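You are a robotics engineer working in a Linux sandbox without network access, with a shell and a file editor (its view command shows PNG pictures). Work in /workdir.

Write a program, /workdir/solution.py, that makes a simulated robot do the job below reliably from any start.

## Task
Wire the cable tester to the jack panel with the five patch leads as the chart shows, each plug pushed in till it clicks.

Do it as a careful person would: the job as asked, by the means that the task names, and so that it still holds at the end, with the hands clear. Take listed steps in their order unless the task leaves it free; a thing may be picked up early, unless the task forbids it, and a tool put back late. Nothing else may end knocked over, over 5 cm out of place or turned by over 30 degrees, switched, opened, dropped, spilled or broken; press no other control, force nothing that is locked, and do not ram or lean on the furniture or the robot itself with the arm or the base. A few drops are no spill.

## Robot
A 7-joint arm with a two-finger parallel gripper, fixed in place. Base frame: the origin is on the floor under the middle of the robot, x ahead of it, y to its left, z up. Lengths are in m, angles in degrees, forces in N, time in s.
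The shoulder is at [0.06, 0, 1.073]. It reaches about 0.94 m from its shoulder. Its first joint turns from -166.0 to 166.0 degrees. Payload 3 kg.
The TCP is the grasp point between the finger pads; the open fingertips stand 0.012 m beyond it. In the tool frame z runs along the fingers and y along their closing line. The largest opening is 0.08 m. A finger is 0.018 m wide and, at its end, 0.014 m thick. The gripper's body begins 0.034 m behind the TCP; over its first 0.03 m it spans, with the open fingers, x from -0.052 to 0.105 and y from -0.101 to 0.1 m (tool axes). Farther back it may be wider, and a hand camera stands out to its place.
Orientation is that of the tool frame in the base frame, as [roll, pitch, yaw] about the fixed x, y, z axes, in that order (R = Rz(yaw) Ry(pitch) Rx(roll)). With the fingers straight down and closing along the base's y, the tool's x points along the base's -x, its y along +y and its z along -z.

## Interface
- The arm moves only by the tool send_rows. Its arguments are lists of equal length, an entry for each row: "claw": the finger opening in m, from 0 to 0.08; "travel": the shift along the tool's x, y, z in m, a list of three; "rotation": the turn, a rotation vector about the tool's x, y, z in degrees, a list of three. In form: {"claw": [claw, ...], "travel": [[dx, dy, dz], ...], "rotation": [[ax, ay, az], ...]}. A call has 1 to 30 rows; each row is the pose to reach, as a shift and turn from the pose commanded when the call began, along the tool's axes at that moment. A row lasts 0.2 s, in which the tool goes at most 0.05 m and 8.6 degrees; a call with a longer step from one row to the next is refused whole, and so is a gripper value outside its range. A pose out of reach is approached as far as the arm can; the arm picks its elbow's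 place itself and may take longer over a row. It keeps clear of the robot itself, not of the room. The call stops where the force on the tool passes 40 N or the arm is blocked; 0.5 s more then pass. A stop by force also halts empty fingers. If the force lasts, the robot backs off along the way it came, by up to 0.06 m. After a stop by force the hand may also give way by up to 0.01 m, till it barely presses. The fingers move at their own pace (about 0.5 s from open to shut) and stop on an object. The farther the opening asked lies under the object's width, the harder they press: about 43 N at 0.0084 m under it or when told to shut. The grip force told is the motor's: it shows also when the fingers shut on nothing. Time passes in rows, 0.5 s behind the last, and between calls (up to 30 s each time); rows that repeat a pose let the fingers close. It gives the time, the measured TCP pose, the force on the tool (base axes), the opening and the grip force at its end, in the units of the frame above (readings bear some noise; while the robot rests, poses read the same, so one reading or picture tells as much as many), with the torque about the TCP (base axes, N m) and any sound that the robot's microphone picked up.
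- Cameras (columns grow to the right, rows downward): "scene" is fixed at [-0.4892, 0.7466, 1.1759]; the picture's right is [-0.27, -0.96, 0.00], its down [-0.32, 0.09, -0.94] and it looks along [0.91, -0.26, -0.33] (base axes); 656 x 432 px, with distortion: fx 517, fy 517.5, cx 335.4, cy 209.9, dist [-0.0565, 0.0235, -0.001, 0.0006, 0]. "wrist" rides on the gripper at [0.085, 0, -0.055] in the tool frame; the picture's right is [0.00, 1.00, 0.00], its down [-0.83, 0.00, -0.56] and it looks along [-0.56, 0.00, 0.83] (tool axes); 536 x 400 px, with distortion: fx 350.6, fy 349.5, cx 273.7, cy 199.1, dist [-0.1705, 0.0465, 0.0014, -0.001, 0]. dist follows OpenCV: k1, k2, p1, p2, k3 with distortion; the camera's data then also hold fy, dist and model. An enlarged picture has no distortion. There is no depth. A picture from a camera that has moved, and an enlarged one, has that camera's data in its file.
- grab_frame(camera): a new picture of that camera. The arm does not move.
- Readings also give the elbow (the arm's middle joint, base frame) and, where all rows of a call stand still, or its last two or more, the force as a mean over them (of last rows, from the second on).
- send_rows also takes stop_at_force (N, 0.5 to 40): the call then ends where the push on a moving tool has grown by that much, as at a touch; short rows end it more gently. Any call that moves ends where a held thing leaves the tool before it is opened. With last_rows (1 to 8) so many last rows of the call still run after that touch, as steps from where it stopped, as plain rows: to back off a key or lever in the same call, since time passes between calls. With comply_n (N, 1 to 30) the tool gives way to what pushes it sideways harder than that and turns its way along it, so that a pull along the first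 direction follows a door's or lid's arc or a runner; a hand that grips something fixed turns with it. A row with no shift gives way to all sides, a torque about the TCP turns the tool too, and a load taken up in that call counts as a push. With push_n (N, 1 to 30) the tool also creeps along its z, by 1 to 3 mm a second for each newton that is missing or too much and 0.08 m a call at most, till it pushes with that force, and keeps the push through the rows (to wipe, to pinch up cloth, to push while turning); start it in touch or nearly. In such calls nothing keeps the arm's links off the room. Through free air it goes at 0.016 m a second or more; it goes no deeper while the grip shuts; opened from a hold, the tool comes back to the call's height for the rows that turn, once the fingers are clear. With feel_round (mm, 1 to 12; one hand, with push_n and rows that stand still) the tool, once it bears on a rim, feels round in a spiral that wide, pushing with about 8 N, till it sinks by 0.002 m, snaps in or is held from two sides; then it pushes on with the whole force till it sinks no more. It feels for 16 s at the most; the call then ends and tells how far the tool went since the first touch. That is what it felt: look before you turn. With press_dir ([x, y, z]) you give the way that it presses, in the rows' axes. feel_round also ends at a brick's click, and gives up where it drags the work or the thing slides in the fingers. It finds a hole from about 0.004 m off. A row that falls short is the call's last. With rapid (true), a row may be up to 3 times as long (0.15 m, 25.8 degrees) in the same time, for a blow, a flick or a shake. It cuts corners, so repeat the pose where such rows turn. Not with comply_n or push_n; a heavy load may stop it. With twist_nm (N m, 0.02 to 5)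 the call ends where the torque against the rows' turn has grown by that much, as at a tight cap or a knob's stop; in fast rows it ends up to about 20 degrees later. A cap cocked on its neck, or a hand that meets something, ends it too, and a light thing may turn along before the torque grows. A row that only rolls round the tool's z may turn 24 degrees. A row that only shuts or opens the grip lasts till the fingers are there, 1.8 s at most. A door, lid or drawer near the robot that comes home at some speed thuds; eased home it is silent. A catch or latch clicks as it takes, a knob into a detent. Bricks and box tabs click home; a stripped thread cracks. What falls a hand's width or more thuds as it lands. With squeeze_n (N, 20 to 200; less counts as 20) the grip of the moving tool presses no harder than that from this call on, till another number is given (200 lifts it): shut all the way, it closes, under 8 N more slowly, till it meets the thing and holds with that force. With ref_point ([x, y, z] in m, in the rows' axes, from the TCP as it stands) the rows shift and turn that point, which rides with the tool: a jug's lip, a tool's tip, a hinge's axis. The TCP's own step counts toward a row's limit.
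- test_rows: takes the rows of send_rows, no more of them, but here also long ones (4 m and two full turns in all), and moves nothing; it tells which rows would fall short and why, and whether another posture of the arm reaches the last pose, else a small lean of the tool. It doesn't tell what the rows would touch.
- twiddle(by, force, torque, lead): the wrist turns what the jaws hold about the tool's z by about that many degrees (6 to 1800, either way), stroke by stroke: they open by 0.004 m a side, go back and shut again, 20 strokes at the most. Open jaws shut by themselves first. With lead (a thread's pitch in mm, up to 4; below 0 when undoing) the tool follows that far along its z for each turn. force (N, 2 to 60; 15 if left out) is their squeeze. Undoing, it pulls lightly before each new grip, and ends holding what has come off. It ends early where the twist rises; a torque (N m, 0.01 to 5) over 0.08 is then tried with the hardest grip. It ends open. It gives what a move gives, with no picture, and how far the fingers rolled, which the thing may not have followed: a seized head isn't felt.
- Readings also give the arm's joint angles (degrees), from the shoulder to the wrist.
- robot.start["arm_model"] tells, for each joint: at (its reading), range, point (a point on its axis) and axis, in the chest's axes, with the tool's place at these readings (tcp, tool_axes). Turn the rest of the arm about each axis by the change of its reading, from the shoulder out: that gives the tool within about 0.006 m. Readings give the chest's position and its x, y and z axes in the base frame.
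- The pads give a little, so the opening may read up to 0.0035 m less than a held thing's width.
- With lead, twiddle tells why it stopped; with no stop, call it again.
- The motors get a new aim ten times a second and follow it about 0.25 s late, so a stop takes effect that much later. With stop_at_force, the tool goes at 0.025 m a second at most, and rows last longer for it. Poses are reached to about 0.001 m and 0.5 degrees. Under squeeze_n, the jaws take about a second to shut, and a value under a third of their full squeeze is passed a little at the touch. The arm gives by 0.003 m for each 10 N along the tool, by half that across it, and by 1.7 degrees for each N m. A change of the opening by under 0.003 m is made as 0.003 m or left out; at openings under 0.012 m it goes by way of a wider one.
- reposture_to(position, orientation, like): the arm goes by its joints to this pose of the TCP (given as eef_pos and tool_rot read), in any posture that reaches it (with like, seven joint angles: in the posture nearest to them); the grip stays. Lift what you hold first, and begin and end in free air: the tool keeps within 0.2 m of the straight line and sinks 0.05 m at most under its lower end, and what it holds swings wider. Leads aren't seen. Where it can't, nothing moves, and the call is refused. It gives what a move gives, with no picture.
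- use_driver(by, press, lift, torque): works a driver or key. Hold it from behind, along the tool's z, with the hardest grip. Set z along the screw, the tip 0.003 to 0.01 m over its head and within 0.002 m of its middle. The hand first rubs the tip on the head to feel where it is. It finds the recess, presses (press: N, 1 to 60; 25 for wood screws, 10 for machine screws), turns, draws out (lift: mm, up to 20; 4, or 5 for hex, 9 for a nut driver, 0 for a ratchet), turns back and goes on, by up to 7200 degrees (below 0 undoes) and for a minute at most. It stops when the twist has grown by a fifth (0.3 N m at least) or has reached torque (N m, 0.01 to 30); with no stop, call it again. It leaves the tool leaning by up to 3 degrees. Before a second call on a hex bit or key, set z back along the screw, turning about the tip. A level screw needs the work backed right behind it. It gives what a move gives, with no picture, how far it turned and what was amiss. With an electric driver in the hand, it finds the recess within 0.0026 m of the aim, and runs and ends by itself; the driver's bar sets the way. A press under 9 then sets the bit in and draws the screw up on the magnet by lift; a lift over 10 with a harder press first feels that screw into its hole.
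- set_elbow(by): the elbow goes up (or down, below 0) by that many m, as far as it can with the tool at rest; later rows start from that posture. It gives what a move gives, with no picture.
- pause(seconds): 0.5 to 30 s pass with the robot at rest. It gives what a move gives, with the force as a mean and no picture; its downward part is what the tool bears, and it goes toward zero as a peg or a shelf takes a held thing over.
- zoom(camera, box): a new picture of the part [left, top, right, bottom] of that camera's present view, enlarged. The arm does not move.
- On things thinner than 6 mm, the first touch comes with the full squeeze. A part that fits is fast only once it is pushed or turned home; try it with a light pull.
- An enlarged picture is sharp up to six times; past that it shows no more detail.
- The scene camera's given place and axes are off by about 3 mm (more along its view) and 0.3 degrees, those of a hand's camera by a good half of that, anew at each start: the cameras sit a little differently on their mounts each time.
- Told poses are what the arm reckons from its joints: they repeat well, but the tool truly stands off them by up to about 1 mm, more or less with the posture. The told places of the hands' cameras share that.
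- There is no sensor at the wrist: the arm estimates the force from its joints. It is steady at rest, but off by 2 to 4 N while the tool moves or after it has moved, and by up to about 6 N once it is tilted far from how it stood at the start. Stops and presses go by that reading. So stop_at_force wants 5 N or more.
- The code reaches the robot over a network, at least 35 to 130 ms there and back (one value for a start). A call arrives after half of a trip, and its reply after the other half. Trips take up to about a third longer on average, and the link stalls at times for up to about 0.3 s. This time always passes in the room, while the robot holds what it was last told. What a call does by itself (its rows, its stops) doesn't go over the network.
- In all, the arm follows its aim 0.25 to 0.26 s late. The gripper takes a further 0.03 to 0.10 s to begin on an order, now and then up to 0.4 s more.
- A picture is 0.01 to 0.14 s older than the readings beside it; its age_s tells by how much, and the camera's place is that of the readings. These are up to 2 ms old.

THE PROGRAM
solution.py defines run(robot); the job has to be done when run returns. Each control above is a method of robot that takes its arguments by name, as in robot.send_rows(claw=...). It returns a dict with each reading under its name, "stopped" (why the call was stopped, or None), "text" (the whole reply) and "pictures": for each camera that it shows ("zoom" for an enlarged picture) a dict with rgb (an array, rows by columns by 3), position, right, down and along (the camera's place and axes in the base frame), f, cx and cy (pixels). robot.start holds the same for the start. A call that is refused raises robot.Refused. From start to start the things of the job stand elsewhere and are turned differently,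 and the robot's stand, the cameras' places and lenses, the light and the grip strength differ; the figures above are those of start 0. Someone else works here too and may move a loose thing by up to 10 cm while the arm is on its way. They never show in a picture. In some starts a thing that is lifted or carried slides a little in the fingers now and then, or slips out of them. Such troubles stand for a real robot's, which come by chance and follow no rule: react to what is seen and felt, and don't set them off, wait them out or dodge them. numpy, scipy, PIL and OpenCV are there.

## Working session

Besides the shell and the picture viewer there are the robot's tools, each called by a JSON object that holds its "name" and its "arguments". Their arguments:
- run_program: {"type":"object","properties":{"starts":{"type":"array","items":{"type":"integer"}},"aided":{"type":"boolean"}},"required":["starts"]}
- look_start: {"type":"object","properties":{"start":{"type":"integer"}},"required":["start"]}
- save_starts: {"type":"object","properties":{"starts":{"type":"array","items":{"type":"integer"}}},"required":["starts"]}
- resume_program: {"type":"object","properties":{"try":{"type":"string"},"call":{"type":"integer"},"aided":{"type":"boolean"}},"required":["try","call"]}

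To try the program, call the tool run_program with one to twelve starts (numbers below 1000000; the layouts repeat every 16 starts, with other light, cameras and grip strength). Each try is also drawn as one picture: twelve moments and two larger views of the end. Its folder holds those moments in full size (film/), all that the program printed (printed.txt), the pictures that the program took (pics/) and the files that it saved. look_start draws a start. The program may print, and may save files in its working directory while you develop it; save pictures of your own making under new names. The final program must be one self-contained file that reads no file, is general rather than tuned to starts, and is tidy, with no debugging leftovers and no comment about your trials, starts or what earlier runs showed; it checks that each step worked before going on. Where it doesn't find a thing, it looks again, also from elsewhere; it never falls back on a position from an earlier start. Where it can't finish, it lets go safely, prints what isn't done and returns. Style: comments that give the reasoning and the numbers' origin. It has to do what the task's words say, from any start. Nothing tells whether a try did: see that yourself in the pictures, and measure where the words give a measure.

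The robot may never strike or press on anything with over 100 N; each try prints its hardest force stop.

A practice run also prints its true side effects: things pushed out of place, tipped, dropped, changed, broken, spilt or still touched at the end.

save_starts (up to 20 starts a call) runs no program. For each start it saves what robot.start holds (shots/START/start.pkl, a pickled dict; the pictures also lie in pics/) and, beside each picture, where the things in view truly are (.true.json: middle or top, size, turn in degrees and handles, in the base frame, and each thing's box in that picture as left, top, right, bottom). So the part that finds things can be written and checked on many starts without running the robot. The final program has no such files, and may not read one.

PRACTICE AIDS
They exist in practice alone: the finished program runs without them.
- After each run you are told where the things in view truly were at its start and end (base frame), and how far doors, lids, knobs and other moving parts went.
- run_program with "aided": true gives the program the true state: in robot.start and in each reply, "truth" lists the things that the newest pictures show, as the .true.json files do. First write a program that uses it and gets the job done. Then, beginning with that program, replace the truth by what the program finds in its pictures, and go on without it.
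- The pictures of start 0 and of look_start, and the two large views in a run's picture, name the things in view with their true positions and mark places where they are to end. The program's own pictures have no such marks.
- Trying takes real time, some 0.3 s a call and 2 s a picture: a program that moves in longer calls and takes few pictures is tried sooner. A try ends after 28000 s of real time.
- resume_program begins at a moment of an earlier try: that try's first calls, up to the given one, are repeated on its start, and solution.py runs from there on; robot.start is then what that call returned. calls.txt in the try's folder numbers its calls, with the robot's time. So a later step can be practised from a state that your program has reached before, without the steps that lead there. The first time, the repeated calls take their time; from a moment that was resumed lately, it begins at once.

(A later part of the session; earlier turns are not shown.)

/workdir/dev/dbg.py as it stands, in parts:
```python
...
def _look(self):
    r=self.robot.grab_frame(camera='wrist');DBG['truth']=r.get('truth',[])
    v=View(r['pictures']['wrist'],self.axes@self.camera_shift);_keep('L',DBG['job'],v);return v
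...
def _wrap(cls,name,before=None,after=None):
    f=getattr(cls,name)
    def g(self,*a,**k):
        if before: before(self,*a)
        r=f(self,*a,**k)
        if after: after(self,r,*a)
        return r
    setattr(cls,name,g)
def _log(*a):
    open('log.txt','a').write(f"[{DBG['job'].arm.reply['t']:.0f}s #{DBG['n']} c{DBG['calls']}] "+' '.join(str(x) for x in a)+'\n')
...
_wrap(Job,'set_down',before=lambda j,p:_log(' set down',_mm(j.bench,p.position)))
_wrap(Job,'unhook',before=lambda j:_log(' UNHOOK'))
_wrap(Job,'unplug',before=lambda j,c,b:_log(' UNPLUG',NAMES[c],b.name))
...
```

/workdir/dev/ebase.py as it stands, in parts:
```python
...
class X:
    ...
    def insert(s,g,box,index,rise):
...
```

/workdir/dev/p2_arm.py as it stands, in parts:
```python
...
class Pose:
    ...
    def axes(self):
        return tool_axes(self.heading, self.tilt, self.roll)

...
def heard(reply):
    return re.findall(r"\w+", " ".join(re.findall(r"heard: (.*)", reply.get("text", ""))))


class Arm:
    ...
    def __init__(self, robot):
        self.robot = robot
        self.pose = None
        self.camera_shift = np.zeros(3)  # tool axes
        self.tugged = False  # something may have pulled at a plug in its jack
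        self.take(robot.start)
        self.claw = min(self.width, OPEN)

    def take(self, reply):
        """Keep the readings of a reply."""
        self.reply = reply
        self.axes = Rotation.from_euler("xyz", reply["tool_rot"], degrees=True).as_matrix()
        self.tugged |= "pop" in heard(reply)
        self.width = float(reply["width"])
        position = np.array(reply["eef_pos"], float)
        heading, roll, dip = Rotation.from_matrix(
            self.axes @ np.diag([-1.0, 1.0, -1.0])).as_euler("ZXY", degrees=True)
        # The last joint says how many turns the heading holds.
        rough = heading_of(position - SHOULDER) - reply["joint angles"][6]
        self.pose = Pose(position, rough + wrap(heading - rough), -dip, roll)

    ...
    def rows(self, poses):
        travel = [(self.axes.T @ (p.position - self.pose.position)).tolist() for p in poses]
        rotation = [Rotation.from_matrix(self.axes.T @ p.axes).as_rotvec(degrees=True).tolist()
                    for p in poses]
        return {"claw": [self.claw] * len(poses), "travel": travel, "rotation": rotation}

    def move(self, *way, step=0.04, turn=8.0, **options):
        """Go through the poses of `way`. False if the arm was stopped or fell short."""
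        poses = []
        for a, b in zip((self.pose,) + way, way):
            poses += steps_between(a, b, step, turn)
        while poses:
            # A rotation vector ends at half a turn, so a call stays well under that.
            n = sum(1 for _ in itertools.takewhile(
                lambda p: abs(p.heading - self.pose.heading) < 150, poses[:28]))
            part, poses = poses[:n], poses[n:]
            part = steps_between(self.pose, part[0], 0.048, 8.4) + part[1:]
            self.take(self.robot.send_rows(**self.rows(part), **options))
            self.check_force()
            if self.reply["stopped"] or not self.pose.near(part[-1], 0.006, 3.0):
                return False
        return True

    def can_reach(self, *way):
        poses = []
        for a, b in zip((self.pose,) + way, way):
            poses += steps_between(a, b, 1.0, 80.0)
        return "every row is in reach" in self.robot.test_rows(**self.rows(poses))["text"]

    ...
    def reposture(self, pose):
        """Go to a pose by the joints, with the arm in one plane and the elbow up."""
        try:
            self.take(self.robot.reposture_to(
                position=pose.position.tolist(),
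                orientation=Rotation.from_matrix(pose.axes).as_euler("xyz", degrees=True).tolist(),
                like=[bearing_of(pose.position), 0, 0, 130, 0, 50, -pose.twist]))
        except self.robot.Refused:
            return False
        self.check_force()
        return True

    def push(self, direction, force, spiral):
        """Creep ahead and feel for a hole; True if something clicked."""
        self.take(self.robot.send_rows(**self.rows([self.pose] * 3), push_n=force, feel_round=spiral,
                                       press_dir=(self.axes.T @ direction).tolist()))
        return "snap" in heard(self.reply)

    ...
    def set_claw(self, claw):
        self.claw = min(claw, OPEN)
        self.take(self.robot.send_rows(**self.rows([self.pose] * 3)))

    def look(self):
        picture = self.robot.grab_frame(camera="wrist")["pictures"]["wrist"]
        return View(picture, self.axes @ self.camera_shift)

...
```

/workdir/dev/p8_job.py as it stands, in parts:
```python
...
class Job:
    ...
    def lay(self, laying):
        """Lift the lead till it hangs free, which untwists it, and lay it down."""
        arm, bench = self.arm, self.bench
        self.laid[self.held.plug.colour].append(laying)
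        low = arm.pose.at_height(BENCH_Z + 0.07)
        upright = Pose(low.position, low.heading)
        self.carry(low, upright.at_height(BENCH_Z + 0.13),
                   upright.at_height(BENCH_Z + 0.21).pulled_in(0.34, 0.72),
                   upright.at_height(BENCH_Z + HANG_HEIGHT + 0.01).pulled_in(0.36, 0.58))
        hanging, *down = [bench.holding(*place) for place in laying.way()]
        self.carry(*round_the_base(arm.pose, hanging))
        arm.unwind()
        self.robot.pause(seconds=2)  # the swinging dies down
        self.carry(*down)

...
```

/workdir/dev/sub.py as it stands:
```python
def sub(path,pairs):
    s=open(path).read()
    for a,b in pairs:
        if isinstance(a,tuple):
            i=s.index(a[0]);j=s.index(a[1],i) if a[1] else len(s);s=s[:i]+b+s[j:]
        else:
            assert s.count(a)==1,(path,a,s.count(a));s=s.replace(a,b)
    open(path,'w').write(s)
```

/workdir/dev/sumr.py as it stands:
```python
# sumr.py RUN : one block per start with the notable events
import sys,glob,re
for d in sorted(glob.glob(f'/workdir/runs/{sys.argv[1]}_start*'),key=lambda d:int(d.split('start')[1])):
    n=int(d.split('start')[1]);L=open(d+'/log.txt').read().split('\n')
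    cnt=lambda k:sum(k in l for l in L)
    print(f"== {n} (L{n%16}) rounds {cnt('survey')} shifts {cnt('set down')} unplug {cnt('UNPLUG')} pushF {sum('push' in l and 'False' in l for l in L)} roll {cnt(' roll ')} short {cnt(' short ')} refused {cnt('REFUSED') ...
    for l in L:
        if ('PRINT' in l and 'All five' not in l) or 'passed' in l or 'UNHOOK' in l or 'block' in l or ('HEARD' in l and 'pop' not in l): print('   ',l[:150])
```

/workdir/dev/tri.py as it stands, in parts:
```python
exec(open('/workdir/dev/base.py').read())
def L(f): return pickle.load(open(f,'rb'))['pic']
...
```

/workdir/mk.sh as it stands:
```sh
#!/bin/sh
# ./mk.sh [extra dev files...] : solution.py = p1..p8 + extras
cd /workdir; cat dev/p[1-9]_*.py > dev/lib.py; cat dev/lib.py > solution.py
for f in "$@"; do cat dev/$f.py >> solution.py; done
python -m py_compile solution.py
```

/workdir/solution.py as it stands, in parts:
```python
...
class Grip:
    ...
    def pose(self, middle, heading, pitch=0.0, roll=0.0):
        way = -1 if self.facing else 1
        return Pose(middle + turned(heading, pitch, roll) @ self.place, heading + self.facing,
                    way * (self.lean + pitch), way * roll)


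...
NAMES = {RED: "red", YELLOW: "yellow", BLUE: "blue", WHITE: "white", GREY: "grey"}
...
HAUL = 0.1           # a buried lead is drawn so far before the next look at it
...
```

View /workdir/pics/t.png

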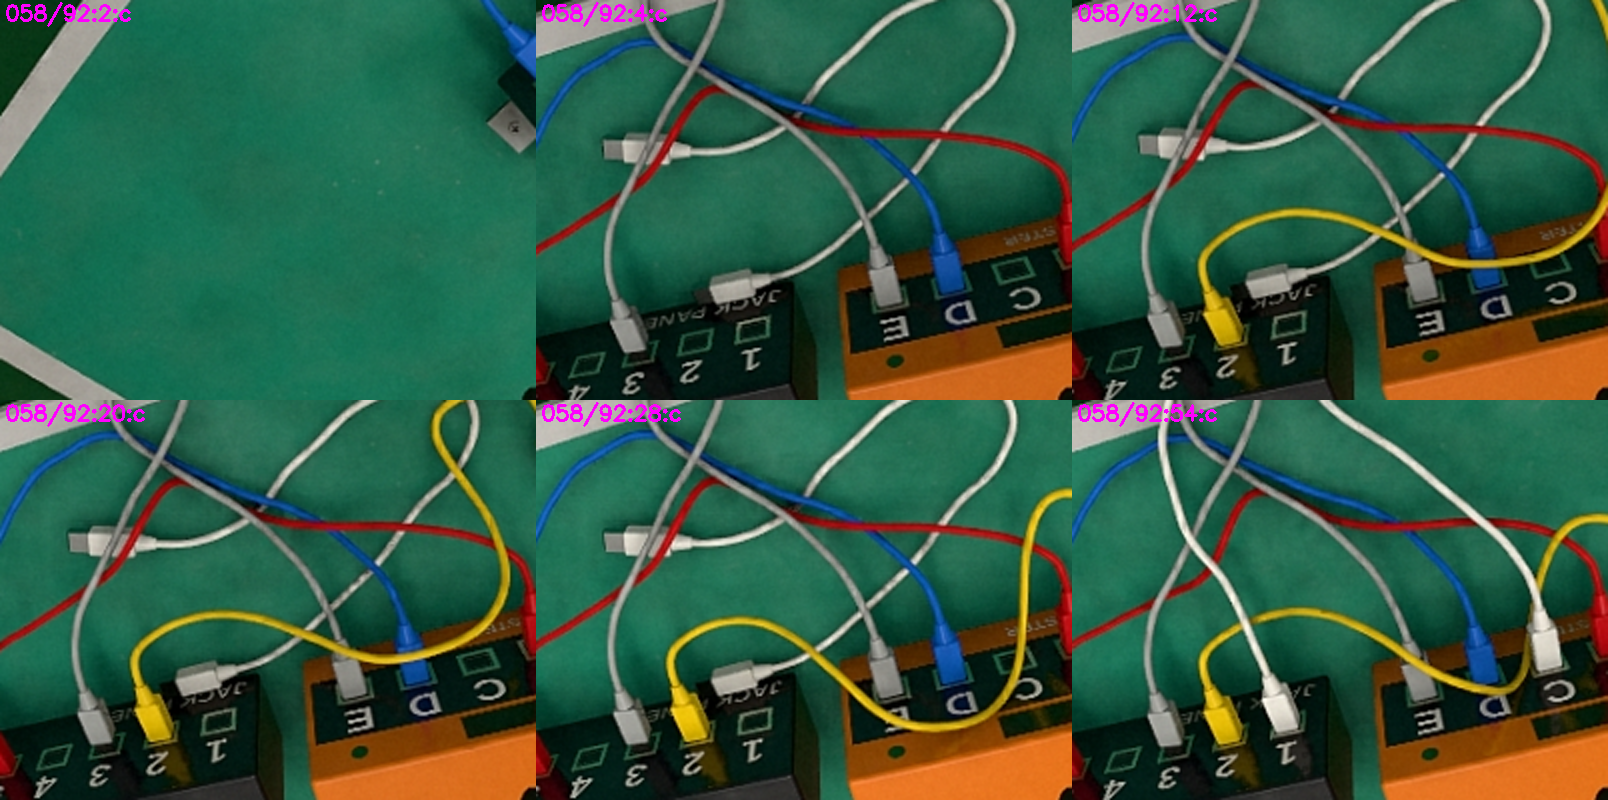

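```bash
cd /workdir && cat > /tmp/ed.py <<'E'
import sys;sys.path.insert(0,'/workdir/dev')
from sub import sub
sub('dev/p2_arm.py',[
('''    def take(self, reply):
        """Keep the readings of a reply."""
''','''    def call(self, control, **arguments):
        """Use a control. A plug that leaves its jack pops, and any reply may tell of it."""
        reply = control(**arguments)
        self.tugged |= "pop" in heard(reply)
        return reply

    def take(self, reply):
        """Keep the readings of a reply."""
'''),
('''        self.tugged |= "pop" in heard(reply)
        self.width''','''        self.width'''),
('self.take(self.robot.send_rows(**self.rows(part), **options))','self.send(part, **options)'),
('''    def move(self, *way,''','''    def send(self, poses, **options):
        self.take(self.call(self.robot.send_rows, **self.rows(poses), **options))

    def move(self, *way,'''),
('self.robot.test_rows(**self.rows(poses))["text"]','self.call(self.robot.test_rows, **self.rows(poses))["text"]'),
('''            self.take(self.robot.reposture_to(
                position=pose.position.tolist(),''','''            self.take(self.call(
                self.robot.reposture_to, position=pose.position.tolist(),'''),
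('''        self.take(self.robot.send_rows(**self.rows([self.pose] * 3), push_n=force, feel_round=spiral,
                                       press_dir=(self.axes.T @ direction).tolist()))
''','''        self.send([self.pose] * 3, push_n=force, feel_round=spiral,
                  press_dir=(self.axes.T @ direction).tolist())
'''),
('self.take(self.robot.send_rows(**self.rows([self.pose] * 3)))','self.send([self.pose] * 3)'),
('self.robot.grab_frame(camera="wrist")["pictures"]','self.call(self.robot.grab_frame, camera="wrist")["pictures"]'),
])
sub('dev/p8_job.py',[('self.robot.pause(seconds=2)','arm.call(self.robot.pause, seconds=2)')])
sub('dev/dbg.py',[("r=self.robot.grab_frame(camera='wrist')","r=self.call(self.robot.grab_frame,camera='wrist')"),
("_wrap(Job,'unhook'","_wrap(Job,'haul',before=lambda j,p:_log(' HAUL',NAMES[p.plug.colour]))\n_wrap(Job,'press_home',before=lambda j:_log(' PRESS HOME'))\n_wrap(Job,'unhook'")])
sub('dev/sumr.py',[("or 'UNHOOK' in l","or 'UNHOOK' in l or 'HAUL' in l or 'PRESS' in l"),("or 'passed' in l","or ('passed' in l and 'end;' not in l)"),("or 'block' in l","or ('block' in l and 'end;' not in l)")])
E
python /tmp/ed.py && ./mk.sh dbg && cp solution.py old/sol_059.py && cp dev/p[1-9]_*.py old/dev_ctx11/; df -h /workdir | tail -1; du -sh runs
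```

```text
/dev/vda        252G  6.2G   76G   8% /
4.6G	runs
```

{"name": "run_program", "arguments": {"starts": [112,113,114,115,116,117,118,119,120,121,123,124]}}

```text
start 112: the program ran to its end; ended at 724 s after 345 calls; force stops 0; side effects: none; picture: runs/059_start112/film.png
truly, at the start (base frame, m): red patch lead middle [0.281, 0.787, 0.743]; red patch plug middle [0.161, 0.729, 0.746], turned 104.0 degrees; red patch plug middle [0.148, 0.784, 0.746], turned 104.0 degrees; yellow patch lead middle [0.3, 0.542, 0.796]; yellow patch plug middle [0.228, 0.47, 0.747], turned 127.0 degrees; yellow patch plug middle [0.195, 0.514, 0.747], turned 127.0 degrees; white patch lead middle [0.272, 0.456, 0.743]; white patch plug middle [0.353, 0.428, 0.746], turned -118.0 degrees; white patch plug middle [0.327, 0.378, 0.746], turned -118.0 degrees; blue patch lead middle [0.58, 0.277, 0.744]; blue patch plug middle [0.523, 0.228, 0.746], turned 172.0 degrees; blue patch plug middle [0.468, 0.235, 0.746], turned 172.0 degrees; grey patch lead middle [0.681, 0.231, 0.743]; grey patch plug middle [0.635, 0.121, 0.746], turned 165.0 degrees; grey patch plug middle [0.581, 0.136, 0.746], turned 165.0 degrees
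truly, at the end (base frame, m): red patch lead middle [0.368, 0.379, 0.774]; red patch plug middle [0.547, 0.326, 0.785], turned -45.0 degrees; red patch plug middle [0.311, 0.562, 0.785], turned -45.0 degrees; yellow patch lead middle [0.303, 0.42, 0.755]; yellow patch plug middle [0.286, 0.587, 0.785], turned -43.0 degrees; yellow patch plug middle [0.47, 0.403, 0.785], turned -46.0 degrees; white patch lead middle [0.317, 0.421, 0.759]; white patch plug middle [0.336, 0.537, 0.785], turned -44.0 degrees; white patch plug middle [0.445, 0.428, 0.785], turned -45.0 degrees; blue patch lead middle [0.415, 0.35, 0.782]; blue patch plug middle [0.572, 0.301, 0.785], turned -45.0 degrees; blue patch plug middle [0.362, 0.511, 0.785], turned -45.0 degrees; grey patch lead middle [0.365, 0.355, 0.76]; grey patch plug middle [0.496, 0.377, 0.785], turned -45.0 degrees; grey patch plug middle [0.387, 0.486, 0.785], turned -44.0 degrees
All five leads are wired as the chart shows.

start 113: the program ran to its end; ended at 747 s after 343 calls; force stops 0; side effects: none; picture: runs/059_start113/film.png
truly, at the start (base frame, m): red patch lead middle [0.203, 0.663, 0.743]; red patch plug middle [0.15, 0.541, 0.746], turned 145.0 degrees; red patch plug middle [0.104, 0.573, 0.746], turned 145.0 degrees; yellow patch lead middle [0.352, 0.525, 0.766]; yellow patch plug middle [0.263, 0.517, 0.746], turned 122.0 degrees; yellow patch plug middle [0.233, 0.564, 0.746], turned 122.0 degrees; white patch lead middle [0.355, 0.359, 0.743]; white patch plug middle [0.476, 0.304, 0.746], turned -126.0 degrees; white patch plug middle [0.443, 0.259, 0.746], turned -126.0 degrees; blue patch lead middle [0.639, 0.265, 0.743]; blue patch plug middle [0.587,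 0.151, 0.746], turned 156.0 degrees; blue patch plug middle [0.536, 0.174, 0.746], turned 156.0 degrees; grey patch lead middle [0.817, 0.199, 0.743]; grey patch plug middle [0.755, 0.081, 0.746], turned 140.0 degrees; grey patch plug middle [0.712, 0.117, 0.746], turned 140.0 degrees
truly, at the end (base frame, m): red patch lead middle [0.363, 0.38, 0.766]; red patch plug middle [0.311, 0.562, 0.785], turned -45.0 degrees; red patch plug middle [0.546, 0.326, 0.785], turned -46.0 degrees; yellow patch lead middle [0.342, 0.449, 0.761]; yellow patch plug middle [0.47, 0.403, 0.785], turned -46.0 degrees; yellow patch plug middle [0.285, 0.588, 0.785], turned 135.0 degrees; white patch lead middle [0.308, 0.394, 0.756]; white patch plug middle [0.336, 0.537, 0.785], turned -45.0 degrees; white patch plug middle [0.445, 0.428, 0.785], turned -45.0 degrees; blue patch lead middle [0.392, 0.338, 0.764]; blue patch plug middle [0.361, 0.51, 0.785], turned -43.0 degrees; blue patch plug middle [0.572, 0.301, 0.785], turned -46.0 degrees; grey patch lead middle [0.352, 0.347, 0.763]; grey patch plug middle [0.387, 0.486, 0.785], turned -45.0 degrees; grey patch plug middle [0.496, 0.377, 0.785], turned -45.0 degrees
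All five leads are wired as the chart shows.

start 114: the program ran to its end; ended at 765 s after 341 calls; force stops 0; side effects: none; picture: runs/059_start114/film.png
truly, at the start (base frame, m): red patch lead middle [0.719, 0.385, 0.743]; red patch plug middle [0.608, 0.311, 0.746], turned 112.0 degrees; red patch plug middle [0.587, 0.363, 0.746], turned 112.0 degrees; yellow patch lead middle [0.552, 0.184, 0.743]; yellow patch plug middle [0.469, 0.076, 0.746], turned 112.0 degrees; yellow patch plug middle [0.448, 0.128, 0.746], turned 112.0 degrees; white patch lead middle [0.395, -0.022, 0.743]; white patch plug middle [0.452, -0.143, 0.746], turned -167.0 degrees; white patch plug middle [0.398, -0.156, 0.746], turned -167.0 degrees; blue patch lead middle [0.594, -0.386, 0.743]; blue patch plug middle [0.461, -0.383, 0.746], turned 77.0 degrees; blue patch plug middle [0.474, -0.329, 0.746], turned 77.0 degrees; grey patch lead middle [0.537, -0.493, 0.743]; grey patch plug middle [0.411, -0.537, 0.746], turned 97.0 degrees; grey patch plug middle [0.405, -0.481, 0.746], turned 97.0 degrees
truly, at the end (base frame, m): red patch lead middle [0.426, -0.087, 0.776]; red patch plug middle [0.517, -0.256, 0.785], turned -90.0 degrees; red patch plug middle [0.517, 0.078, 0.785], turned -90.0 degrees; yellow patch lead middle [0.426, -0.048, 0.769]; yellow patch plug middle [0.517, 0.114, 0.785], turned -90.0 degrees; yellow patch plug middle [0.517, -0.148, 0.785], turned -90.0 degrees; white patch lead middle [0.396, -0.034, 0.757]; white patch plug middle [0.517, 0.042, 0.785], turned -90.0 degrees; white patch plug middle [0.517, -0.112, 0.785], turned -90.0 degrees; blue patch lead middle [0.415, -0.143, 0.766]; blue patch plug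 middle [0.517, 0.006, 0.785], turned -90.0 degrees; blue patch plug middle [0.517, -0.292, 0.785], turned -91.0 degrees; grey patch lead middle [0.395, -0.109, 0.759]; grey patch plug middle [0.517, -0.03, 0.785], turned -89.0 degrees; grey patch plug middle [0.517, -0.184, 0.785], turned -90.0 degrees
All five leads are wired as the chart shows.

start 115: the program ran to its end; ended at 744 s after 351 calls; force stops 0; side effects: none; picture: runs/059_start115/film.png
truly, at the start (base frame, m): red patch lead middle [0.245, 0.556, 0.743]; red patch plug middle [0.186, 0.438, 0.746], turned 144.0 degrees; red patch plug middle [0.141, 0.47, 0.746], turned 139.0 degrees; yellow patch lead middle [0.343, 0.578, 0.744]; yellow patch plug middle [0.344, 0.442, 0.746], turned 172.0 degrees; yellow patch plug middle [0.294, 0.459, 0.746], turned 171.0 degrees; white patch lead middle [0.416, 0.141, 0.743]; white patch plug middle [0.547, 0.111, 0.746], turned -115.0 degrees; white patch plug middle [0.523, 0.06, 0.746], turned -115.0 degrees; blue patch lead middle [0.774, 0.028, 0.743]; blue patch plug middle [0.67, -0.052, 0.746], turned 119.0 degrees; blue patch plug middle [0.643, -0.003, 0.746], turned 119.0 degrees; grey patch lead middle [0.824, -0.061, 0.743]; grey patch plug middle [0.722, -0.147, 0.746], turned 118.0 degrees; grey patch plug middle [0.696, -0.097, 0.746], turned 118.0 degrees
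truly, at the end (base frame, m): red patch lead middle [0.473, 0.137, 0.774]; red patch plug middle [0.653, 0.079, 0.785], turned -45.0 degrees; red patch plug middle [0.417, 0.315, 0.785], turned -44.0 degrees; yellow patch lead middle [0.407, 0.169, 0.763]; yellow patch plug middle [0.392, 0.34, 0.785], turned -45.0 degrees; yellow patch plug middle [0.577, 0.155, 0.785], turned -46.0 degrees; white patch lead middle [0.412, 0.146, 0.758]; white patch plug middle [0.443, 0.289, 0.785], turned -43.0 degrees; white patch plug middle [0.551, 0.181, 0.785], turned -45.0 degrees; blue patch lead middle [0.5, 0.087, 0.765]; blue patch plug middle [0.468, 0.264, 0.785], turned -44.0 degrees; blue patch plug middle [0.678, 0.053, 0.785], turned -45.0 degrees; grey patch lead middle [0.463, 0.097, 0.757]; grey patch plug middle [0.493, 0.238, 0.785], turned -44.0 degrees; grey patch plug middle [0.602, 0.13, 0.785], turned -46.0 degrees
All five leads are wired as the chart shows.

start 116: the program ran to its end; ended at 938 s after 447 calls; force stops 0; side effects: none; picture: runs/059_start116/film.png
truly, at the start (base frame, m): red patch lead middle [0.297, 0.478, 0.743]; red patch plug middle [0.188, 0.401, 0.746], turned 114.0 degrees; red patch plug middle [0.166, 0.452, 0.746], turned 114.0 degrees; yellow patch lead middle [0.309, 0.413, 0.745]; yellow patch plug middle [0.292, 0.279, 0.747], turned 155.0 degrees; yellow patch plug middle [0.241, 0.303, 0.746], turned 155.0 degrees; white patch lead middle [0.342, 0.307, 0.743]; white patch plug middle [0.436, 0.212, 0.746], turned -147.0 degrees; white patch plug middle [0.388, 0.182, 0.746], turned -147.0 degrees; blue patch lead middle [0.758, 0.095, 0.744]; blue patch plug middle [0.712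, -0.028, 0.746], turned 145.0 degrees; blue patch plug middle [0.663, 0.0, 0.746], turned 147.0 degrees; grey patch lead middle [0.801, 0.003, 0.744]; grey patch plug middle [0.813, -0.132, 0.746], turned 174.0 degrees; grey patch plug middle [0.758, -0.12, 0.746], turned 173.0 degrees
truly, at the end (base frame, m): red patch lead middle [0.441, 0.173, 0.774]; red patch plug middle [0.618, 0.114, 0.785], turned -45.0 degrees; red patch plug middle [0.381, 0.35, 0.785], turned -44.0 degrees; yellow patch lead middle [0.374, 0.203, 0.763]; yellow patch plug middle [0.356, 0.376, 0.785], turned -45.0 degrees; yellow patch plug middle [0.541, 0.191, 0.785], turned -46.0 degrees; white patch lead middle [0.374, 0.186, 0.757]; white patch plug middle [0.407, 0.325, 0.785], turned -45.0 degrees; white patch plug middle [0.516, 0.216, 0.785], turned -45.0 degrees; blue patch lead middle [0.48, 0.14, 0.772]; blue patch plug middle [0.433, 0.299, 0.785], turned 136.0 degrees; blue patch plug middle [0.643, 0.089, 0.785], turned 134.0 degrees; grey patch lead middle [0.43, 0.13, 0.758]; grey patch plug middle [0.458, 0.274, 0.785], turned -45.0 degrees; grey patch plug middle [0.567, 0.165, 0.785], turned -45.0 degrees
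Trying again, as the blue plug lay on its side.
Trying again, as the arm fell short of the panel.
All five leads are wired as the chart shows.

start 117: the program ran to its end; ended at 730 s after 340 calls; force stops 0; side effects: none; picture: runs/059_start117/film.png
truly, at the start (base frame, m): red patch lead middle [0.387, 0.663, 0.743]; red patch plug middle [0.267, 0.606, 0.746], turned 103.0 degrees; red patch plug middle [0.254, 0.661, 0.746], turned 103.0 degrees; yellow patch lead middle [0.377, 0.498, 0.743]; yellow patch plug middle [0.266, 0.423, 0.746], turned 110.0 degrees; yellow patch plug middle [0.247, 0.475, 0.746], turned 110.0 degrees; white patch lead middle [0.399, 0.178, 0.743]; white patch plug middle [0.524, 0.133, 0.746], turned -122.0 degrees; white patch plug middle [0.495, 0.085, 0.746], turned -122.0 degrees; blue patch lead middle [0.823, 0.113, 0.743]; blue patch plug middle [0.76, -0.004, 0.746], turned 140.0 degrees; blue patch plug middle [0.717, 0.032, 0.746], turned 139.0 degrees; grey patch lead middle [0.743, -0.032, 0.743]; grey patch plug middle [0.656, -0.062, 0.746], turned 141.0 degrees; grey patch plug middle [0.613, -0.026, 0.746], turned 141.0 degrees
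truly, at the end (base frame, m): red patch lead middle [0.439, 0.174, 0.771]; red patch plug middle [0.618, 0.114, 0.785], turned -45.0 degrees; red patch plug middle [0.382, 0.35, 0.785], turned -45.0 degrees; yellow patch lead middle [0.373, 0.204, 0.763]; yellow patch plug middle [0.356, 0.375, 0.785], turned -45.0 degrees; yellow patch plug middle [0.541, 0.19, 0.785], turned -46.0 degrees; white patch lead middle [0.375, 0.185, 0.756]; white patch plug middle [0.407, 0.325, 0.785], turned -45.0 degrees; white patch plug middle [0.516, 0.216, 0.785], turned -45.0 degrees; blue patch lead middle [0.466, 0.121, 0.764]; blue patch plug middle [0.433, 0.299, 0.785], turned -45.0 degrees; blue patch plug middle [0.643, 0.089, 0.785], turned -45.0 degrees; grey patch lead middle [0.41, 0.171, 0.759]; grey patch plug middle [0.458, 0.274, 0.785], turned -45.0 degrees; grey patch plug middle [0.567, 0.165, 0.785], turned -45.0 degrees
All five leads are wired as the chart shows.

start 118: the program ran to its end; ended at 726 s after 345 calls; force stops 0; side effects: none; picture: runs/059_start118/film.png
truly, at the start (base frame, m): red patch lead middle [0.187, 0.616, 0.743]; red patch plug middle [0.163, 0.484, 0.746], turned 158.0 degrees; red patch plug middle [0.111, 0.505, 0.746], turned 158.0 degrees; yellow patch lead middle [0.366, 0.491, 0.743]; yellow patch plug middle [0.275, 0.39, 0.746], turned 120.0 degrees; yellow patch plug middle [0.247, 0.439, 0.746], turned 120.0 degrees; white patch lead middle [0.397, 0.303, 0.743]; white patch plug middle [0.5, 0.216, 0.746], turned -145.0 degrees; white patch plug middle [0.454, 0.184, 0.746], turned -145.0 degrees; blue patch lead middle [0.745, 0.041, 0.744]; blue patch plug middle [0.622, -0.01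, 0.746], turned 101.0 degrees; blue patch plug middle [0.612, 0.045, 0.746], turned 100.0 degrees; grey patch lead middle [0.837, 0.022, 0.744]; grey patch plug middle [0.842, -0.111, 0.746], turned 170.0 degrees; grey patch plug middle [0.787, -0.101, 0.747], turned 170.0 degrees
truly, at the end (base frame, m): red patch lead middle [0.44, 0.173, 0.77]; red patch plug middle [0.618, 0.114, 0.785], turned -45.0 degrees; red patch plug middle [0.381, 0.35, 0.785], turned -45.0 degrees; yellow patch lead middle [0.375, 0.202, 0.764]; yellow patch plug middle [0.356, 0.376, 0.785], turned -45.0 degrees; yellow patch plug middle [0.541, 0.191, 0.785], turned -45.0 degrees; white patch lead middle [0.378, 0.181, 0.757]; white patch plug middle [0.407, 0.324, 0.785], turned -44.0 degrees; white patch plug middle [0.516, 0.216, 0.785], turned -46.0 degrees; blue patch lead middle [0.463, 0.123, 0.764]; blue patch plug middle [0.432, 0.299, 0.785], turned -44.0 degrees; blue patch plug middle [0.643, 0.089, 0.785], turned -47.0 degrees; grey patch lead middle [0.428, 0.131, 0.757]; grey patch plug middle [0.457, 0.273, 0.785], turned -44.0 degrees; grey patch plug middle [0.566, 0.165, 0.785], turned -46.0 degrees
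All five leads are wired as the chart shows.

start 119: the program ran to its end; ended at 660 s after 306 calls; force stops 0; side effects: none; picture: runs/059_start119/film.png
truly, at the start (base frame, m): red patch lead middle [0.204, 0.548, 0.743]; red patch plug middle [0.166, 0.42, 0.746], turned 152.0 degrees; red patch plug middle [0.117, 0.446, 0.746], turned 152.0 degrees; yellow patch lead middle [0.364, 0.516, 0.743]; yellow patch plug middle [0.261, 0.431, 0.746], turned 117.0 degrees; yellow patch plug middle [0.236, 0.481, 0.746], turned 117.0 degrees; white patch lead middle [0.498, 0.179, 0.743]; white patch plug middle [0.569, 0.062, 0.746], turned -170.0 degrees; white patch plug middle [0.514, 0.052, 0.746], turned -170.0 degrees; blue patch lead middle [0.762, 0.02, 0.746]; blue patch plug middle [0.662, -0.076, 0.747], turned 123.0 degrees; blue patch plug middle [0.639, -0.017, 0.747], turned 122.0 degrees; grey patch lead middle [0.759, -0.011, 0.743]; grey patch plug middle [0.769, -0.143, 0.746], turned 170.0 degrees; grey patch plug middle [0.713, -0.137, 0.746], turned 173.0 degrees; wiring chart middle [0.662, 0.546, 0.873], turned -44.0 degrees
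truly, at the end (base frame, m): red patch lead middle [0.434, 0.168, 0.765]; red patch plug middle [0.382, 0.35, 0.785], turned -44.0 degrees; red patch plug middle [0.617, 0.114, 0.785], turned -47.0 degrees; yellow patch lead middle [0.371, 0.206, 0.763]; yellow patch plug middle [0.356, 0.376, 0.785], turned -45.0 degrees; yellow patch plug middle [0.541, 0.191, 0.785], turned -46.0 degrees; white patch lead middle [0.384, 0.178, 0.756]; white patch plug middle [0.407, 0.325, 0.785], turned -45.0 degrees; white patch plug middle [0.516, 0.216, 0.785], turned -46.0 degrees; blue patch lead middle [0.465, 0.123, 0.763]; blue patch plug middle [0.432, 0.299, 0.785], turned -45.0 degrees; blue patch plug middle [0.643, 0.089, 0.785], turned -45.0 degrees; grey patch lead middle [0.427, 0.13, 0.761]; grey patch plug middle [0.458, 0.274, 0.785], turned -44.0 degrees; grey patch plug middle [0.567, 0.165, 0.785], turned -45.0 degrees
All five leads are wired as the chart shows.

start 120: the program ran to its end; ended at 762 s after 343 calls; force stops 0; side effects: none; picture: runs/059_start120/film.png
truly, at the start (base frame, m): red patch lead middle [0.73, 0.358, 0.743]; red patch plug middle [0.615, 0.291, 0.746], turned 108.0 degrees; red patch plug middle [0.598, 0.344, 0.746], turned 108.0 degrees; yellow patch lead middle [0.504, 0.162, 0.744]; yellow patch plug middle [0.391, 0.081, 0.747], turned 103.0 degrees; yellow patch plug middle [0.388, 0.129, 0.746], turned 102.0 degrees; white patch lead middle [0.448, 0.036, 0.743]; white patch plug middle [0.462, -0.097, 0.746], turned 174.0 degrees; white patch plug middle [0.406, -0.091, 0.746], turned 174.0 degrees; blue patch lead middle [0.52, -0.407, 0.743]; blue patch plug middle [0.386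, -0.401, 0.746], turned 68.0 degrees; blue patch plug middle [0.407, -0.349, 0.746], turned 68.0 degrees; grey patch lead middle [0.692, -0.419, 0.743]; grey patch plug middle [0.6, -0.515, 0.746], turned 124.0 degrees; grey patch plug middle [0.568, -0.469, 0.746], turned 124.0 degrees
truly, at the end (base frame, m): red patch lead middle [0.432, -0.088, 0.773]; red patch plug middle [0.517, -0.256, 0.785], turned -90.0 degrees; red patch plug middle [0.517, 0.078, 0.785], turned -90.0 degrees; yellow patch lead middle [0.41, -0.026, 0.763]; yellow patch plug middle [0.517, 0.114, 0.785], turned -90.0 degrees; yellow patch plug middle [0.517, -0.148, 0.785], turned -91.0 degrees; white patch lead middle [0.409, -0.031, 0.758]; white patch plug middle [0.517, -0.112, 0.785], turned -90.0 degrees; white patch plug middle [0.517, 0.042, 0.785], turned -89.0 degrees; blue patch lead middle [0.415, -0.146, 0.761]; blue patch plug middle [0.517, 0.006, 0.785], turned -89.0 degrees; blue patch plug middle [0.517, -0.292, 0.785], turned -91.0 degrees; grey patch lead middle [0.408, -0.111, 0.762]; grey patch plug middle [0.517, -0.184, 0.785], turned -90.0 degrees; grey patch plug middle [0.517, -0.03, 0.785], turned -90.0 degrees
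All five leads are wired as the chart shows.

start 121: the program ran to its end; ended at 744 s after 338 calls; force stops 0; side effects: none; picture: runs/059_start121/film.png
truly, at the start (base frame, m): red patch lead middle [0.567, 0.293, 0.743]; red patch plug middle [0.436, 0.326, 0.746], turned 64.0 degrees; red patch plug middle [0.463, 0.374, 0.746], turned 64.0 degrees; yellow patch lead middle [0.641, 0.198, 0.743]; yellow patch plug middle [0.509, 0.175, 0.746], turned 89.0 degrees; yellow patch plug middle [0.512, 0.232, 0.746], turned 84.0 degrees; white patch lead middle [0.379, -0.045, 0.743]; white patch plug middle [0.425, -0.17, 0.746], turned -172.0 degrees; white patch plug middle [0.37, -0.178, 0.746], turned -172.0 degrees; blue patch lead middle [0.563, -0.353, 0.743]; blue patch plug middle [0.462, -0.324, 0.746], turned 93.0 degrees; blue patch plug middle [0.458, -0.268, 0.746], turned 93.0 degrees; grey patch lead middle [0.635, -0.479, 0.743]; grey patch plug middle [0.506, -0.513, 0.746], turned 93.0 degrees; grey patch plug middle [0.503, -0.457, 0.746], turned 93.0 degrees
truly, at the end (base frame, m): red patch lead middle [0.428, -0.089, 0.772]; red patch plug middle [0.517, -0.256, 0.785], turned -91.0 degrees; red patch plug middle [0.517, 0.078, 0.785], turned -90.0 degrees; yellow patch lead middle [0.407, -0.017, 0.764]; yellow patch plug middle [0.517, 0.114, 0.785], turned -90.0 degrees; yellow patch plug middle [0.517, -0.148, 0.785], turned -91.0 degrees; white patch lead middle [0.395, -0.036, 0.758]; white patch plug middle [0.517, 0.042, 0.785], turned -89.0 degrees; white patch plug middle [0.517, -0.112, 0.785], turned -90.0 degrees; blue patch lead middle [0.431, -0.121, 0.769]; blue patch plug middle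 [0.517, 0.006, 0.785], turned -89.0 degrees; blue patch plug middle [0.517, -0.292, 0.785], turned -91.0 degrees; grey patch lead middle [0.396, -0.107, 0.758]; grey patch plug middle [0.517, -0.03, 0.785], turned -90.0 degrees; grey patch plug middle [0.517, -0.184, 0.785], turned -90.0 degrees
All five leads are wired as the chart shows.

start 123: the program ran to its end; ended at 845 s after 391 calls; force stops 0; side effects: none; picture: runs/059_start123/film.png
truly, at the start (base frame, m): red patch lead middle [0.624, 0.246, 0.744]; red patch plug middle [0.493, 0.214, 0.747], turned 95.0 degrees; red patch plug middle [0.495, 0.269, 0.746], turned 92.0 degrees; yellow patch lead middle [0.63, 0.208, 0.745]; yellow patch plug middle [0.539, 0.118, 0.746], turned 119.0 degrees; yellow patch plug middle [0.504, 0.155, 0.746], turned 124.0 degrees; white patch lead middle [0.558, -0.052, 0.743]; white patch plug middle [0.56, -0.186, 0.746], turned 169.0 degrees; white patch plug middle [0.505, -0.175, 0.746], turned 169.0 degrees; blue patch lead middle [0.632, -0.338, 0.744]; blue patch plug middle [0.532, -0.322, 0.746], turned 104.0 degrees; blue patch plug middle [0.518, -0.267, 0.746], turned 104.0 degrees; grey patch lead middle [0.653, -0.438, 0.743]; grey patch plug middle [0.525, -0.473, 0.746], turned 94.0 degrees; grey patch plug middle [0.522, -0.418, 0.746], turned 94.0 degrees
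truly, at the end (base frame, m): red patch lead middle [0.526, -0.083, 0.77]; red patch plug middle [0.617, -0.256, 0.785], turned -90.0 degrees; red patch plug middle [0.617, 0.078, 0.785], turned -90.0 degrees; yellow patch lead middle [0.532, -0.03, 0.772]; yellow patch plug middle [0.617, -0.148, 0.785], turned -91.0 degrees; yellow patch plug middle [0.617, 0.114, 0.785], turned -89.0 degrees; white patch lead middle [0.51, -0.031, 0.757]; white patch plug middle [0.617, -0.112, 0.785], turned -91.0 degrees; white patch plug middle [0.617, 0.042, 0.785], turned -89.0 degrees; blue patch lead middle [0.521, -0.133, 0.765]; blue patch plug middle [0.617, 0.006, 0.785], turned -90.0 degrees; blue patch plug middle [0.617, -0.292, 0.785], turned -91.0 degrees; grey patch lead middle [0.511, -0.109, 0.758]; grey patch plug middle [0.617, -0.184, 0.785], turned -90.0 degrees; grey patch plug middle [0.617, -0.03, 0.785], turned -89.0 degrees
All five leads are wired as the chart shows.

start 124: the program ran to its end; ended at 4990 s after 1783 calls; force stops 0; side effects: lt yellow lead a on the floor; lt yellow lead b on the floor; picture: runs/059_start124/film.png
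truly, at the start (base frame, m): red patch lead middle [0.264, 0.462, 0.743]; red patch plug middle [0.171, 0.367, 0.746], turned 124.0 degrees; red patch plug middle [0.14, 0.413, 0.746], turned 123.0 degrees; yellow patch lead middle [0.37, 0.394, 0.811]; yellow patch plug middle [0.341, 0.312, 0.747], turned 133.0 degrees; yellow patch plug middle [0.303, 0.353, 0.748], turned 133.0 degrees; white patch lead middle [0.396, 0.23, 0.743]; white patch plug middle [0.512, 0.156, 0.746], turned -154.0 degrees; white patch plug middle [0.462, 0.131, 0.746], turned -154.0 degrees; blue patch lead middle [0.724, 0.062, 0.743]; blue patch plug middle [0.657, -0.051, 0.746], turned 141.0 degrees; blue patch plug middle [0.614, -0.016, 0.746], turned 141.0 degrees; grey patch lead middle [0.848, -0.069, 0.743]; grey patch plug middle [0.748, -0.158, 0.746], turned 120.0 degrees; grey patch plug middle [0.721, -0.109, 0.746], turned 120.0 degrees
truly, at the end (base frame, m): red patch lead middle [0.434, 0.168, 0.763]; red patch plug middle [0.617, 0.114, 0.785], turned -47.0 degrees; yellow patch lead middle [-0.027, 0.376, 0.015]; yellow patch plug middle [-0.015, 0.599, 0.011], turned -177.0 degrees; yellow patch plug middle [-0.129, 0.242, 0.016], turned -65.0 degrees; white patch lead middle [0.396, 0.171, 0.757]; white patch plug middle [0.516, 0.216, 0.785], turned -46.0 degrees; blue patch lead middle [0.463, 0.123, 0.767]; blue patch plug middle [0.433, 0.299, 0.785], turned -45.0 degrees; blue patch plug middle [0.643, 0.089, 0.785], turned -45.0 degrees; grey patch lead middle [0.427, 0.131, 0.759]; grey patch plug middle [0.458, 0.274, 0.785], turned -44.0 degrees; grey patch plug middle [0.567, 0.165, 0.785], turned -46.0 degrees
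ot be gripped where it lies.
Trying again, as the yellow cord cannot be gripped where it lies.
Trying again, as the yellow cord cannot be gripped where it lies.
Trying again, as the yellow cord cannot be gripped where it lies.
Trying again, as the yellow cord cannot be gripped where it lies.
Trying again, as the yellow cord cannot be gripped where it lies.
Trying again, as the yellow cord cannot be gripped where it lies.
Trying again, as the yellow plug is out of reach.
Trying again, as the yellow plug is out of reach.
Trying again, as the yellow plug is out of reach.
Trying again, as the yellow plug is out of reach.
Trying again, as the fingers missed the yellow plug.
Trying again, as the fingers missed the yellow plug.
Trying again, as the yellow cord cannot be gripped where it lies.
Trying again, as the fingers missed the yellow plug.
Trying again, as the yellow cord cannot be gripped where it lies.
Trying again, as the yellow cord cannot be gripped where it lies.
Trying again, as the yellow cord cannot be gripped where it lies.
Trying again, as the yellow cord cannot be gripped where it lies.
Trying again, as the yellow cord cannot be gripped where it lies.
Trying again, as the yellow cord cannot be gripped where it lies.
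Trying again, as the yellow cord cannot be gripped where it lies.
Trying again, as the yellow cord cannot be gripped where it lies.
Trying again, as the yellow cord cannot be gripped where it lies.
Trying again, as the yellow cord cannot be gripped where it lies.
Trying again, as the yellow cord cannot be gripped where it lies.
Trying again, as the yellow cord cannot be gripped where it lies.
Trying again, as the yellow cord cannot be gripped where it lies.
Trying again, as the yellow cord cannot be gripped where it lies.
Trying again, as the yellow cord cannot be gripped where it lies.
Trying again, as the yellow plug is out of reach.
Trying again, as the yellow cord cannot be gripped where it lies.
Trying again, as the yellow cord cannot be gripped where it lies.
Trying again, as the yellow cord cannot be gripped where it lies.
Trying again, as the yellow cord cannot be gripped where it lies.
Trying again, as the fingers missed the yellow plug.
Trying again, as the yellow cord cannot be gripped where it lies.
Trying again, as the yellow cord cannot be gripped where it lies.
Trying again, as the yellow cord cannot be gripped where it lies.
Not done: the yellow lead is not in the tester.
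Not done: the yellow lead is not in the panel.
```

```bash
cd /workdir; grep -n "" runs/059_start124/log.txt | sed -n 1,90p | sed -E 's/ r\[[^ ]*//g; s/ b\[[^ ]*//g; s/ g\[[^ ]*//g' | cut -c1-170
```

```text
1:[27s #9 c23] survey 3 seated  | y[-61,94]h-178 y[-66,39]h178 w[-110,-173]h-107 w[-57,-191]h-109
2:[42s #10 c26]  close yellow sc 0.92 moved [1.  2.2]
3:[42s #10 c26]  take yellow 180 0 skew 0  twist -5
4:[50s #10 c32]   w 0.0134 F 43.2 dz -0.9 [55,23,-4,149,12,8,-4]
5:[52s #10 c33]  set down [-143, 40, -26]
6:[66s #13 c44] survey 3 seated  | y[-62,93]h-178 y[-142,40]h176 w[-110,-174]h-107 w[-57,-192]h-109
7:[84s #14 c48]  close yellow sc 0.89 moved [ 3.2 -0.8]
8:[84s #14 c48]  take yellow 0 25 skew -15  twist 159
9:[93s #14 c55]   w 0.0136 F 43.0 dz 0.1 [43,21,3,147,11,37,-172]
10:[93s #14 c55]  lay tester -1.0 0.34
11:[114s #14 c63] STOPPED send_rows ['push_n', 'feel_round', 'press_dir'] stopped in row 3: it sank and bears again, or is held from two sides; the commanded pose is now 
12:[127s #14 c63]   push 30 4 False [19.  -0.5 -5.4] [38,28,23,150,38,-25,-28] it sank and bears again, or is held from two sides; 
13:[138s #14 c68]   push 30 7 False [19.9  0.1 -3.8] [39,27,22,150,40,-23,-29] it sank and bears again, or is held from two sides; 
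14:[150s #14 c73]   push 30 6 False [20.3 -0.1 -1.5] [64,25,-11,153,-1,-22,11] it sank and bears again, or is held from two sides; 
15:[163s #14 c78]   push 30 6 False [21.6  0.  -5.1] [63,24,-10,152,-2,-18,11] it sank and bears again, or is held from two sides; 
16:[165s #14 c80]   short [ 2.  1. -2.] 0 [66,27,-11,158,1,-33,10]
17:[166s #14 c81]   short [ 2.  1. -2.] 0 [68,27,-14,158,-1,-33,13]
18:[166s #14 c82]   short [ 1.  0. -3.] 0 [68,27,-14,158,-1,-33,13]
19:[167s #14 c83]   short [ 0.  0. -3.] 0 [68,27,-14,158,-1,-33,13]
20:[178s #14 c87]   push 30 7 False [21.2 -0.  -4.8] [61,22,-9,151,-5,-9,13] it sank and bears again, or is held from two sides; 
21:[179s #14 c88]  lay K -1.0 0.14 [  0. 270.] 150
22:[200s #14 c93]  set down [6, 267, -27]
23:[206s #14 c97] PRINT Trying again, as the yellow plug did not click into the tester.
24:[218s #17 c105] survey 3 seated  | y[74,297]h-150 y[16,277]h126 w[-106,-205]h-105 w[-54,-211]h-107
25:[234s #18 c108]  close white sc 0.94 moved [ 1.9 -1.1]
26:[234s #18 c108]  take white 0 25 skew 30  twist -45
27:[248s #18 c115]   w 0.0136 F 43.7 dz 0.3 [-112,-38,135,152,-17,-14,80]
28:[248s #18 c115]  lay panel 1.0 0.25
29:[257s #18 c118] REFUSED reposture_to it found no way there; nothing moved
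30:[259s #18 c120] REFUSED reposture_to it found no way there; nothing moved
31:[278s #18 c127]   push 30 4 True [23.8  0.3  1.4] [-20,34,30,133,-100,0,57] 
32:[293s #21 c137] survey 3 seated wP  | y[17,276]h126 y[74,297]h-152 w[-126,66]h47
33:[304s #22 c140]  close white sc 0.86 moved [-3.   0.9]
34:[304s #22 c140]  take white 0 25 skew 0  twist 40
35:[315s #22 c147]   w 0.0134 F 42.9 dz 0.5 [105,27,-45,154,120,34,-144]
36:[326s #22 c152]   push 30 4 True [23.6  0.1  1.9] [100,32,-44,139,113,16,-91] 
37:[330s #22 c155]   short [-208.   49.   93.] 27 [164,30,-107,154,60,30,-44]
38:[341s #25 c162] survey 3 seated wP wT  | y[17,277]h126 y[73,296]h-152
39:[360s #26 c167]  close red sc 0.94 moved [1.  0.2]
40:[360s #26 c167]  take red 0 25 skew 15  twist 156
41:[369s #26 c174]   w 0.0136 F 43.0 dz -0.1 [77,25,-6,139,18,41,-174]
42:[369s #26 c174]  lay tester -1.0 0.28
43:[397s #26 c182]   push 30 4 True [23.5 -1.3  1.4] [65,26,-7,132,126,-3,-111] 
44:[401s #26 c185]   short [-178.   29.   89.] 26 [18,11,42,124,163,-33,-160]
45:[414s #29 c192] survey 3 seated wP wT rT  | y[16,277]h126 y[74,297]h-150
46:[426s #30 c195]  close red sc 0.94 moved [-1.3 -1.1]
47:[426s #30 c195]  take red 0 25 skew 15  twist -13
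48:[436s #30 c202]   w 0.0138 F 42.9 dz -0.2 [-44,40,47,140,-126,28,110]
49:[449s #30 c207]   push 30 4 False [19.7  1.3  2.1] [-48,48,46,127,-76,11,12] it sank and bears again, or is held from two sides; 
50:[456s #30 c211]   push 30 7 False [23.4  0.4  0.2] [-48,48,46,126,-74,12,10] it sank and bears again, or is held from two sides; 
51:[464s #30 c216]   push 30 6 True [25.2 -0.1  1.8] [-46,48,44,126,-75,9,12] 
52:[480s #33 c226] survey 3 seated wP wT rT rP  | y[16,277]h126 y[74,297]h-150
53:[495s #34 c229]  close grey sc 0.86 moved [1.  0.3]
54:[495s #34 c229]  take grey 0 25 skew -15  twist 204
55:[504s #34 c236]   w 0.0136 F 42.8 dz 0.2 [-8,63,2,63,-12,77,-197]
56:[504s #34 c236]  lay panel 1.0 0.28
57:[536s #34 c246]   push 30 4 True [24.2 -0.3  1.9] [5,27,19,133,71,1,-96] 
58:[548s #37 c255] survey 3 seated wP wT rT rP gP  | y[17,276]h126 y[74,296]h-150
59:[561s #38 c258]  close grey sc 0.88 moved [0. 0.]
60:[561s #38 c258]  take grey 0 0 skew 0  twist 59
61:[570s #38 c265]   w 0.0134 F 42.7 dz -0.3 [59,20,-7,156,28,5,-80]
62:[572s #38 c266]  set down [-141, 42, -26]
63:[587s #41 c277] survey 3 seated wP wT rT rP gP  | y[73,296]h-152 y[16,277]h126
64:[600s #42 c280]  close grey sc 0.88 moved [1.7 0.2]
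65:[600s #42 c280]  take grey 0 25 skew 0  twist 62
66:[610s #42 c287]   w 0.0134 F 43.2 dz 0.0 [72,19,-22,154,101,29,-158]
67:[630s #42 c292]   push 30 4 False [15.8 -1.4 -5.3] [70,27,-25,137,115,10,-109] it sank and bears again, or is held from two sides; 
68:[650s #42 c295]   push 30 7 False [15.3 -1.3 -4.1] [70,26,-26,137,115,12,-112] 
69:[661s #42 c300]   push 30 6 False [17.4 -0.4 -1.2] [70,27,-26,136,118,11,-113] it sank and bears again, or is held from two sides; 
70:[672s #42 c305]   push 30 6 False [19.2 -0.5 -1.4] [65,25,-20,139,93,7,-88] it sank and bears again, or is held from two sides; 
71:[684s #42 c310]   push 30 6 False [18.2 -0.   0.3] [73,27,-32,138,138,18,-133] it sank and bears again, or is held from two sides; 
72:[693s #42 c315]   push 30 7 True [26.4 -1.4 -1.7] [68,24,-24,140,66,10,-63] 
73:[708s #45 c325] survey 3 seated wP wT rT rP gP gT  | y[17,276]h126 y[74,296]h-152
74:[722s #46 c328]  close blue sc 0.94 moved [0. 0.]
75:[722s #46 c328]  take blue 0 25 skew 15  twist -110
76:[732s #46 c335]   w 0.0134 F 43.1 dz 1.0 [39,54,-41,104,16,45,109]
77:[732s #46 c335]  lay tester -1.0 0.31
78:[762s #46 c343]   push 30 4 True [24.5 -0.8  2.1] [45,25,2,130,133,-3,-132] 
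79:[766s #46 c346]   short [-216.   58.   86.] 25 [4,11,49,124,163,-33,-168]
80:[779s #49 c353] survey 3 seated wP wT rT rP gP gT bT  | y[17,277]h126 y[74,297]h-152
81:[788s #50 c356]  close blue sc 0.94 moved [-0.2  0.7]
82:[788s #50 c356]  take blue 0 25 skew 0  twist -21
83:[799s #50 c363]   w 0.0136 F 42.8 dz -0.2 [47,46,-48,138,-52,-25,85]
84:[811s #50 c368]   push 30 4 True [23.3  0.8  1.2] [-43,45,41,125,-52,10,-9] 
85:[826s #53 c378] survey 3 seated wP wT rT rP gP gT bT bP  | y[16,277]h126 y[74,297]h-150
86:[836s #54 c381]  close yellow sc 0.88 moved [0.5 0.9]
87:[836s #54 c381]  take yellow 0 25 skew 0  twist 179
88:[849s #54 c388]   w 0.012 F 43.1 dz -0.4 [56,57,21,78,-18,73,-170]
89:[852s #54 c390]  take yellow 0 25 skew 0  twist 179 roll 20.0
90:[862s #54 c398]   w 0.0122 F 43.0 dz 0.1 [68,57,12,76,-26,78,-157]
```

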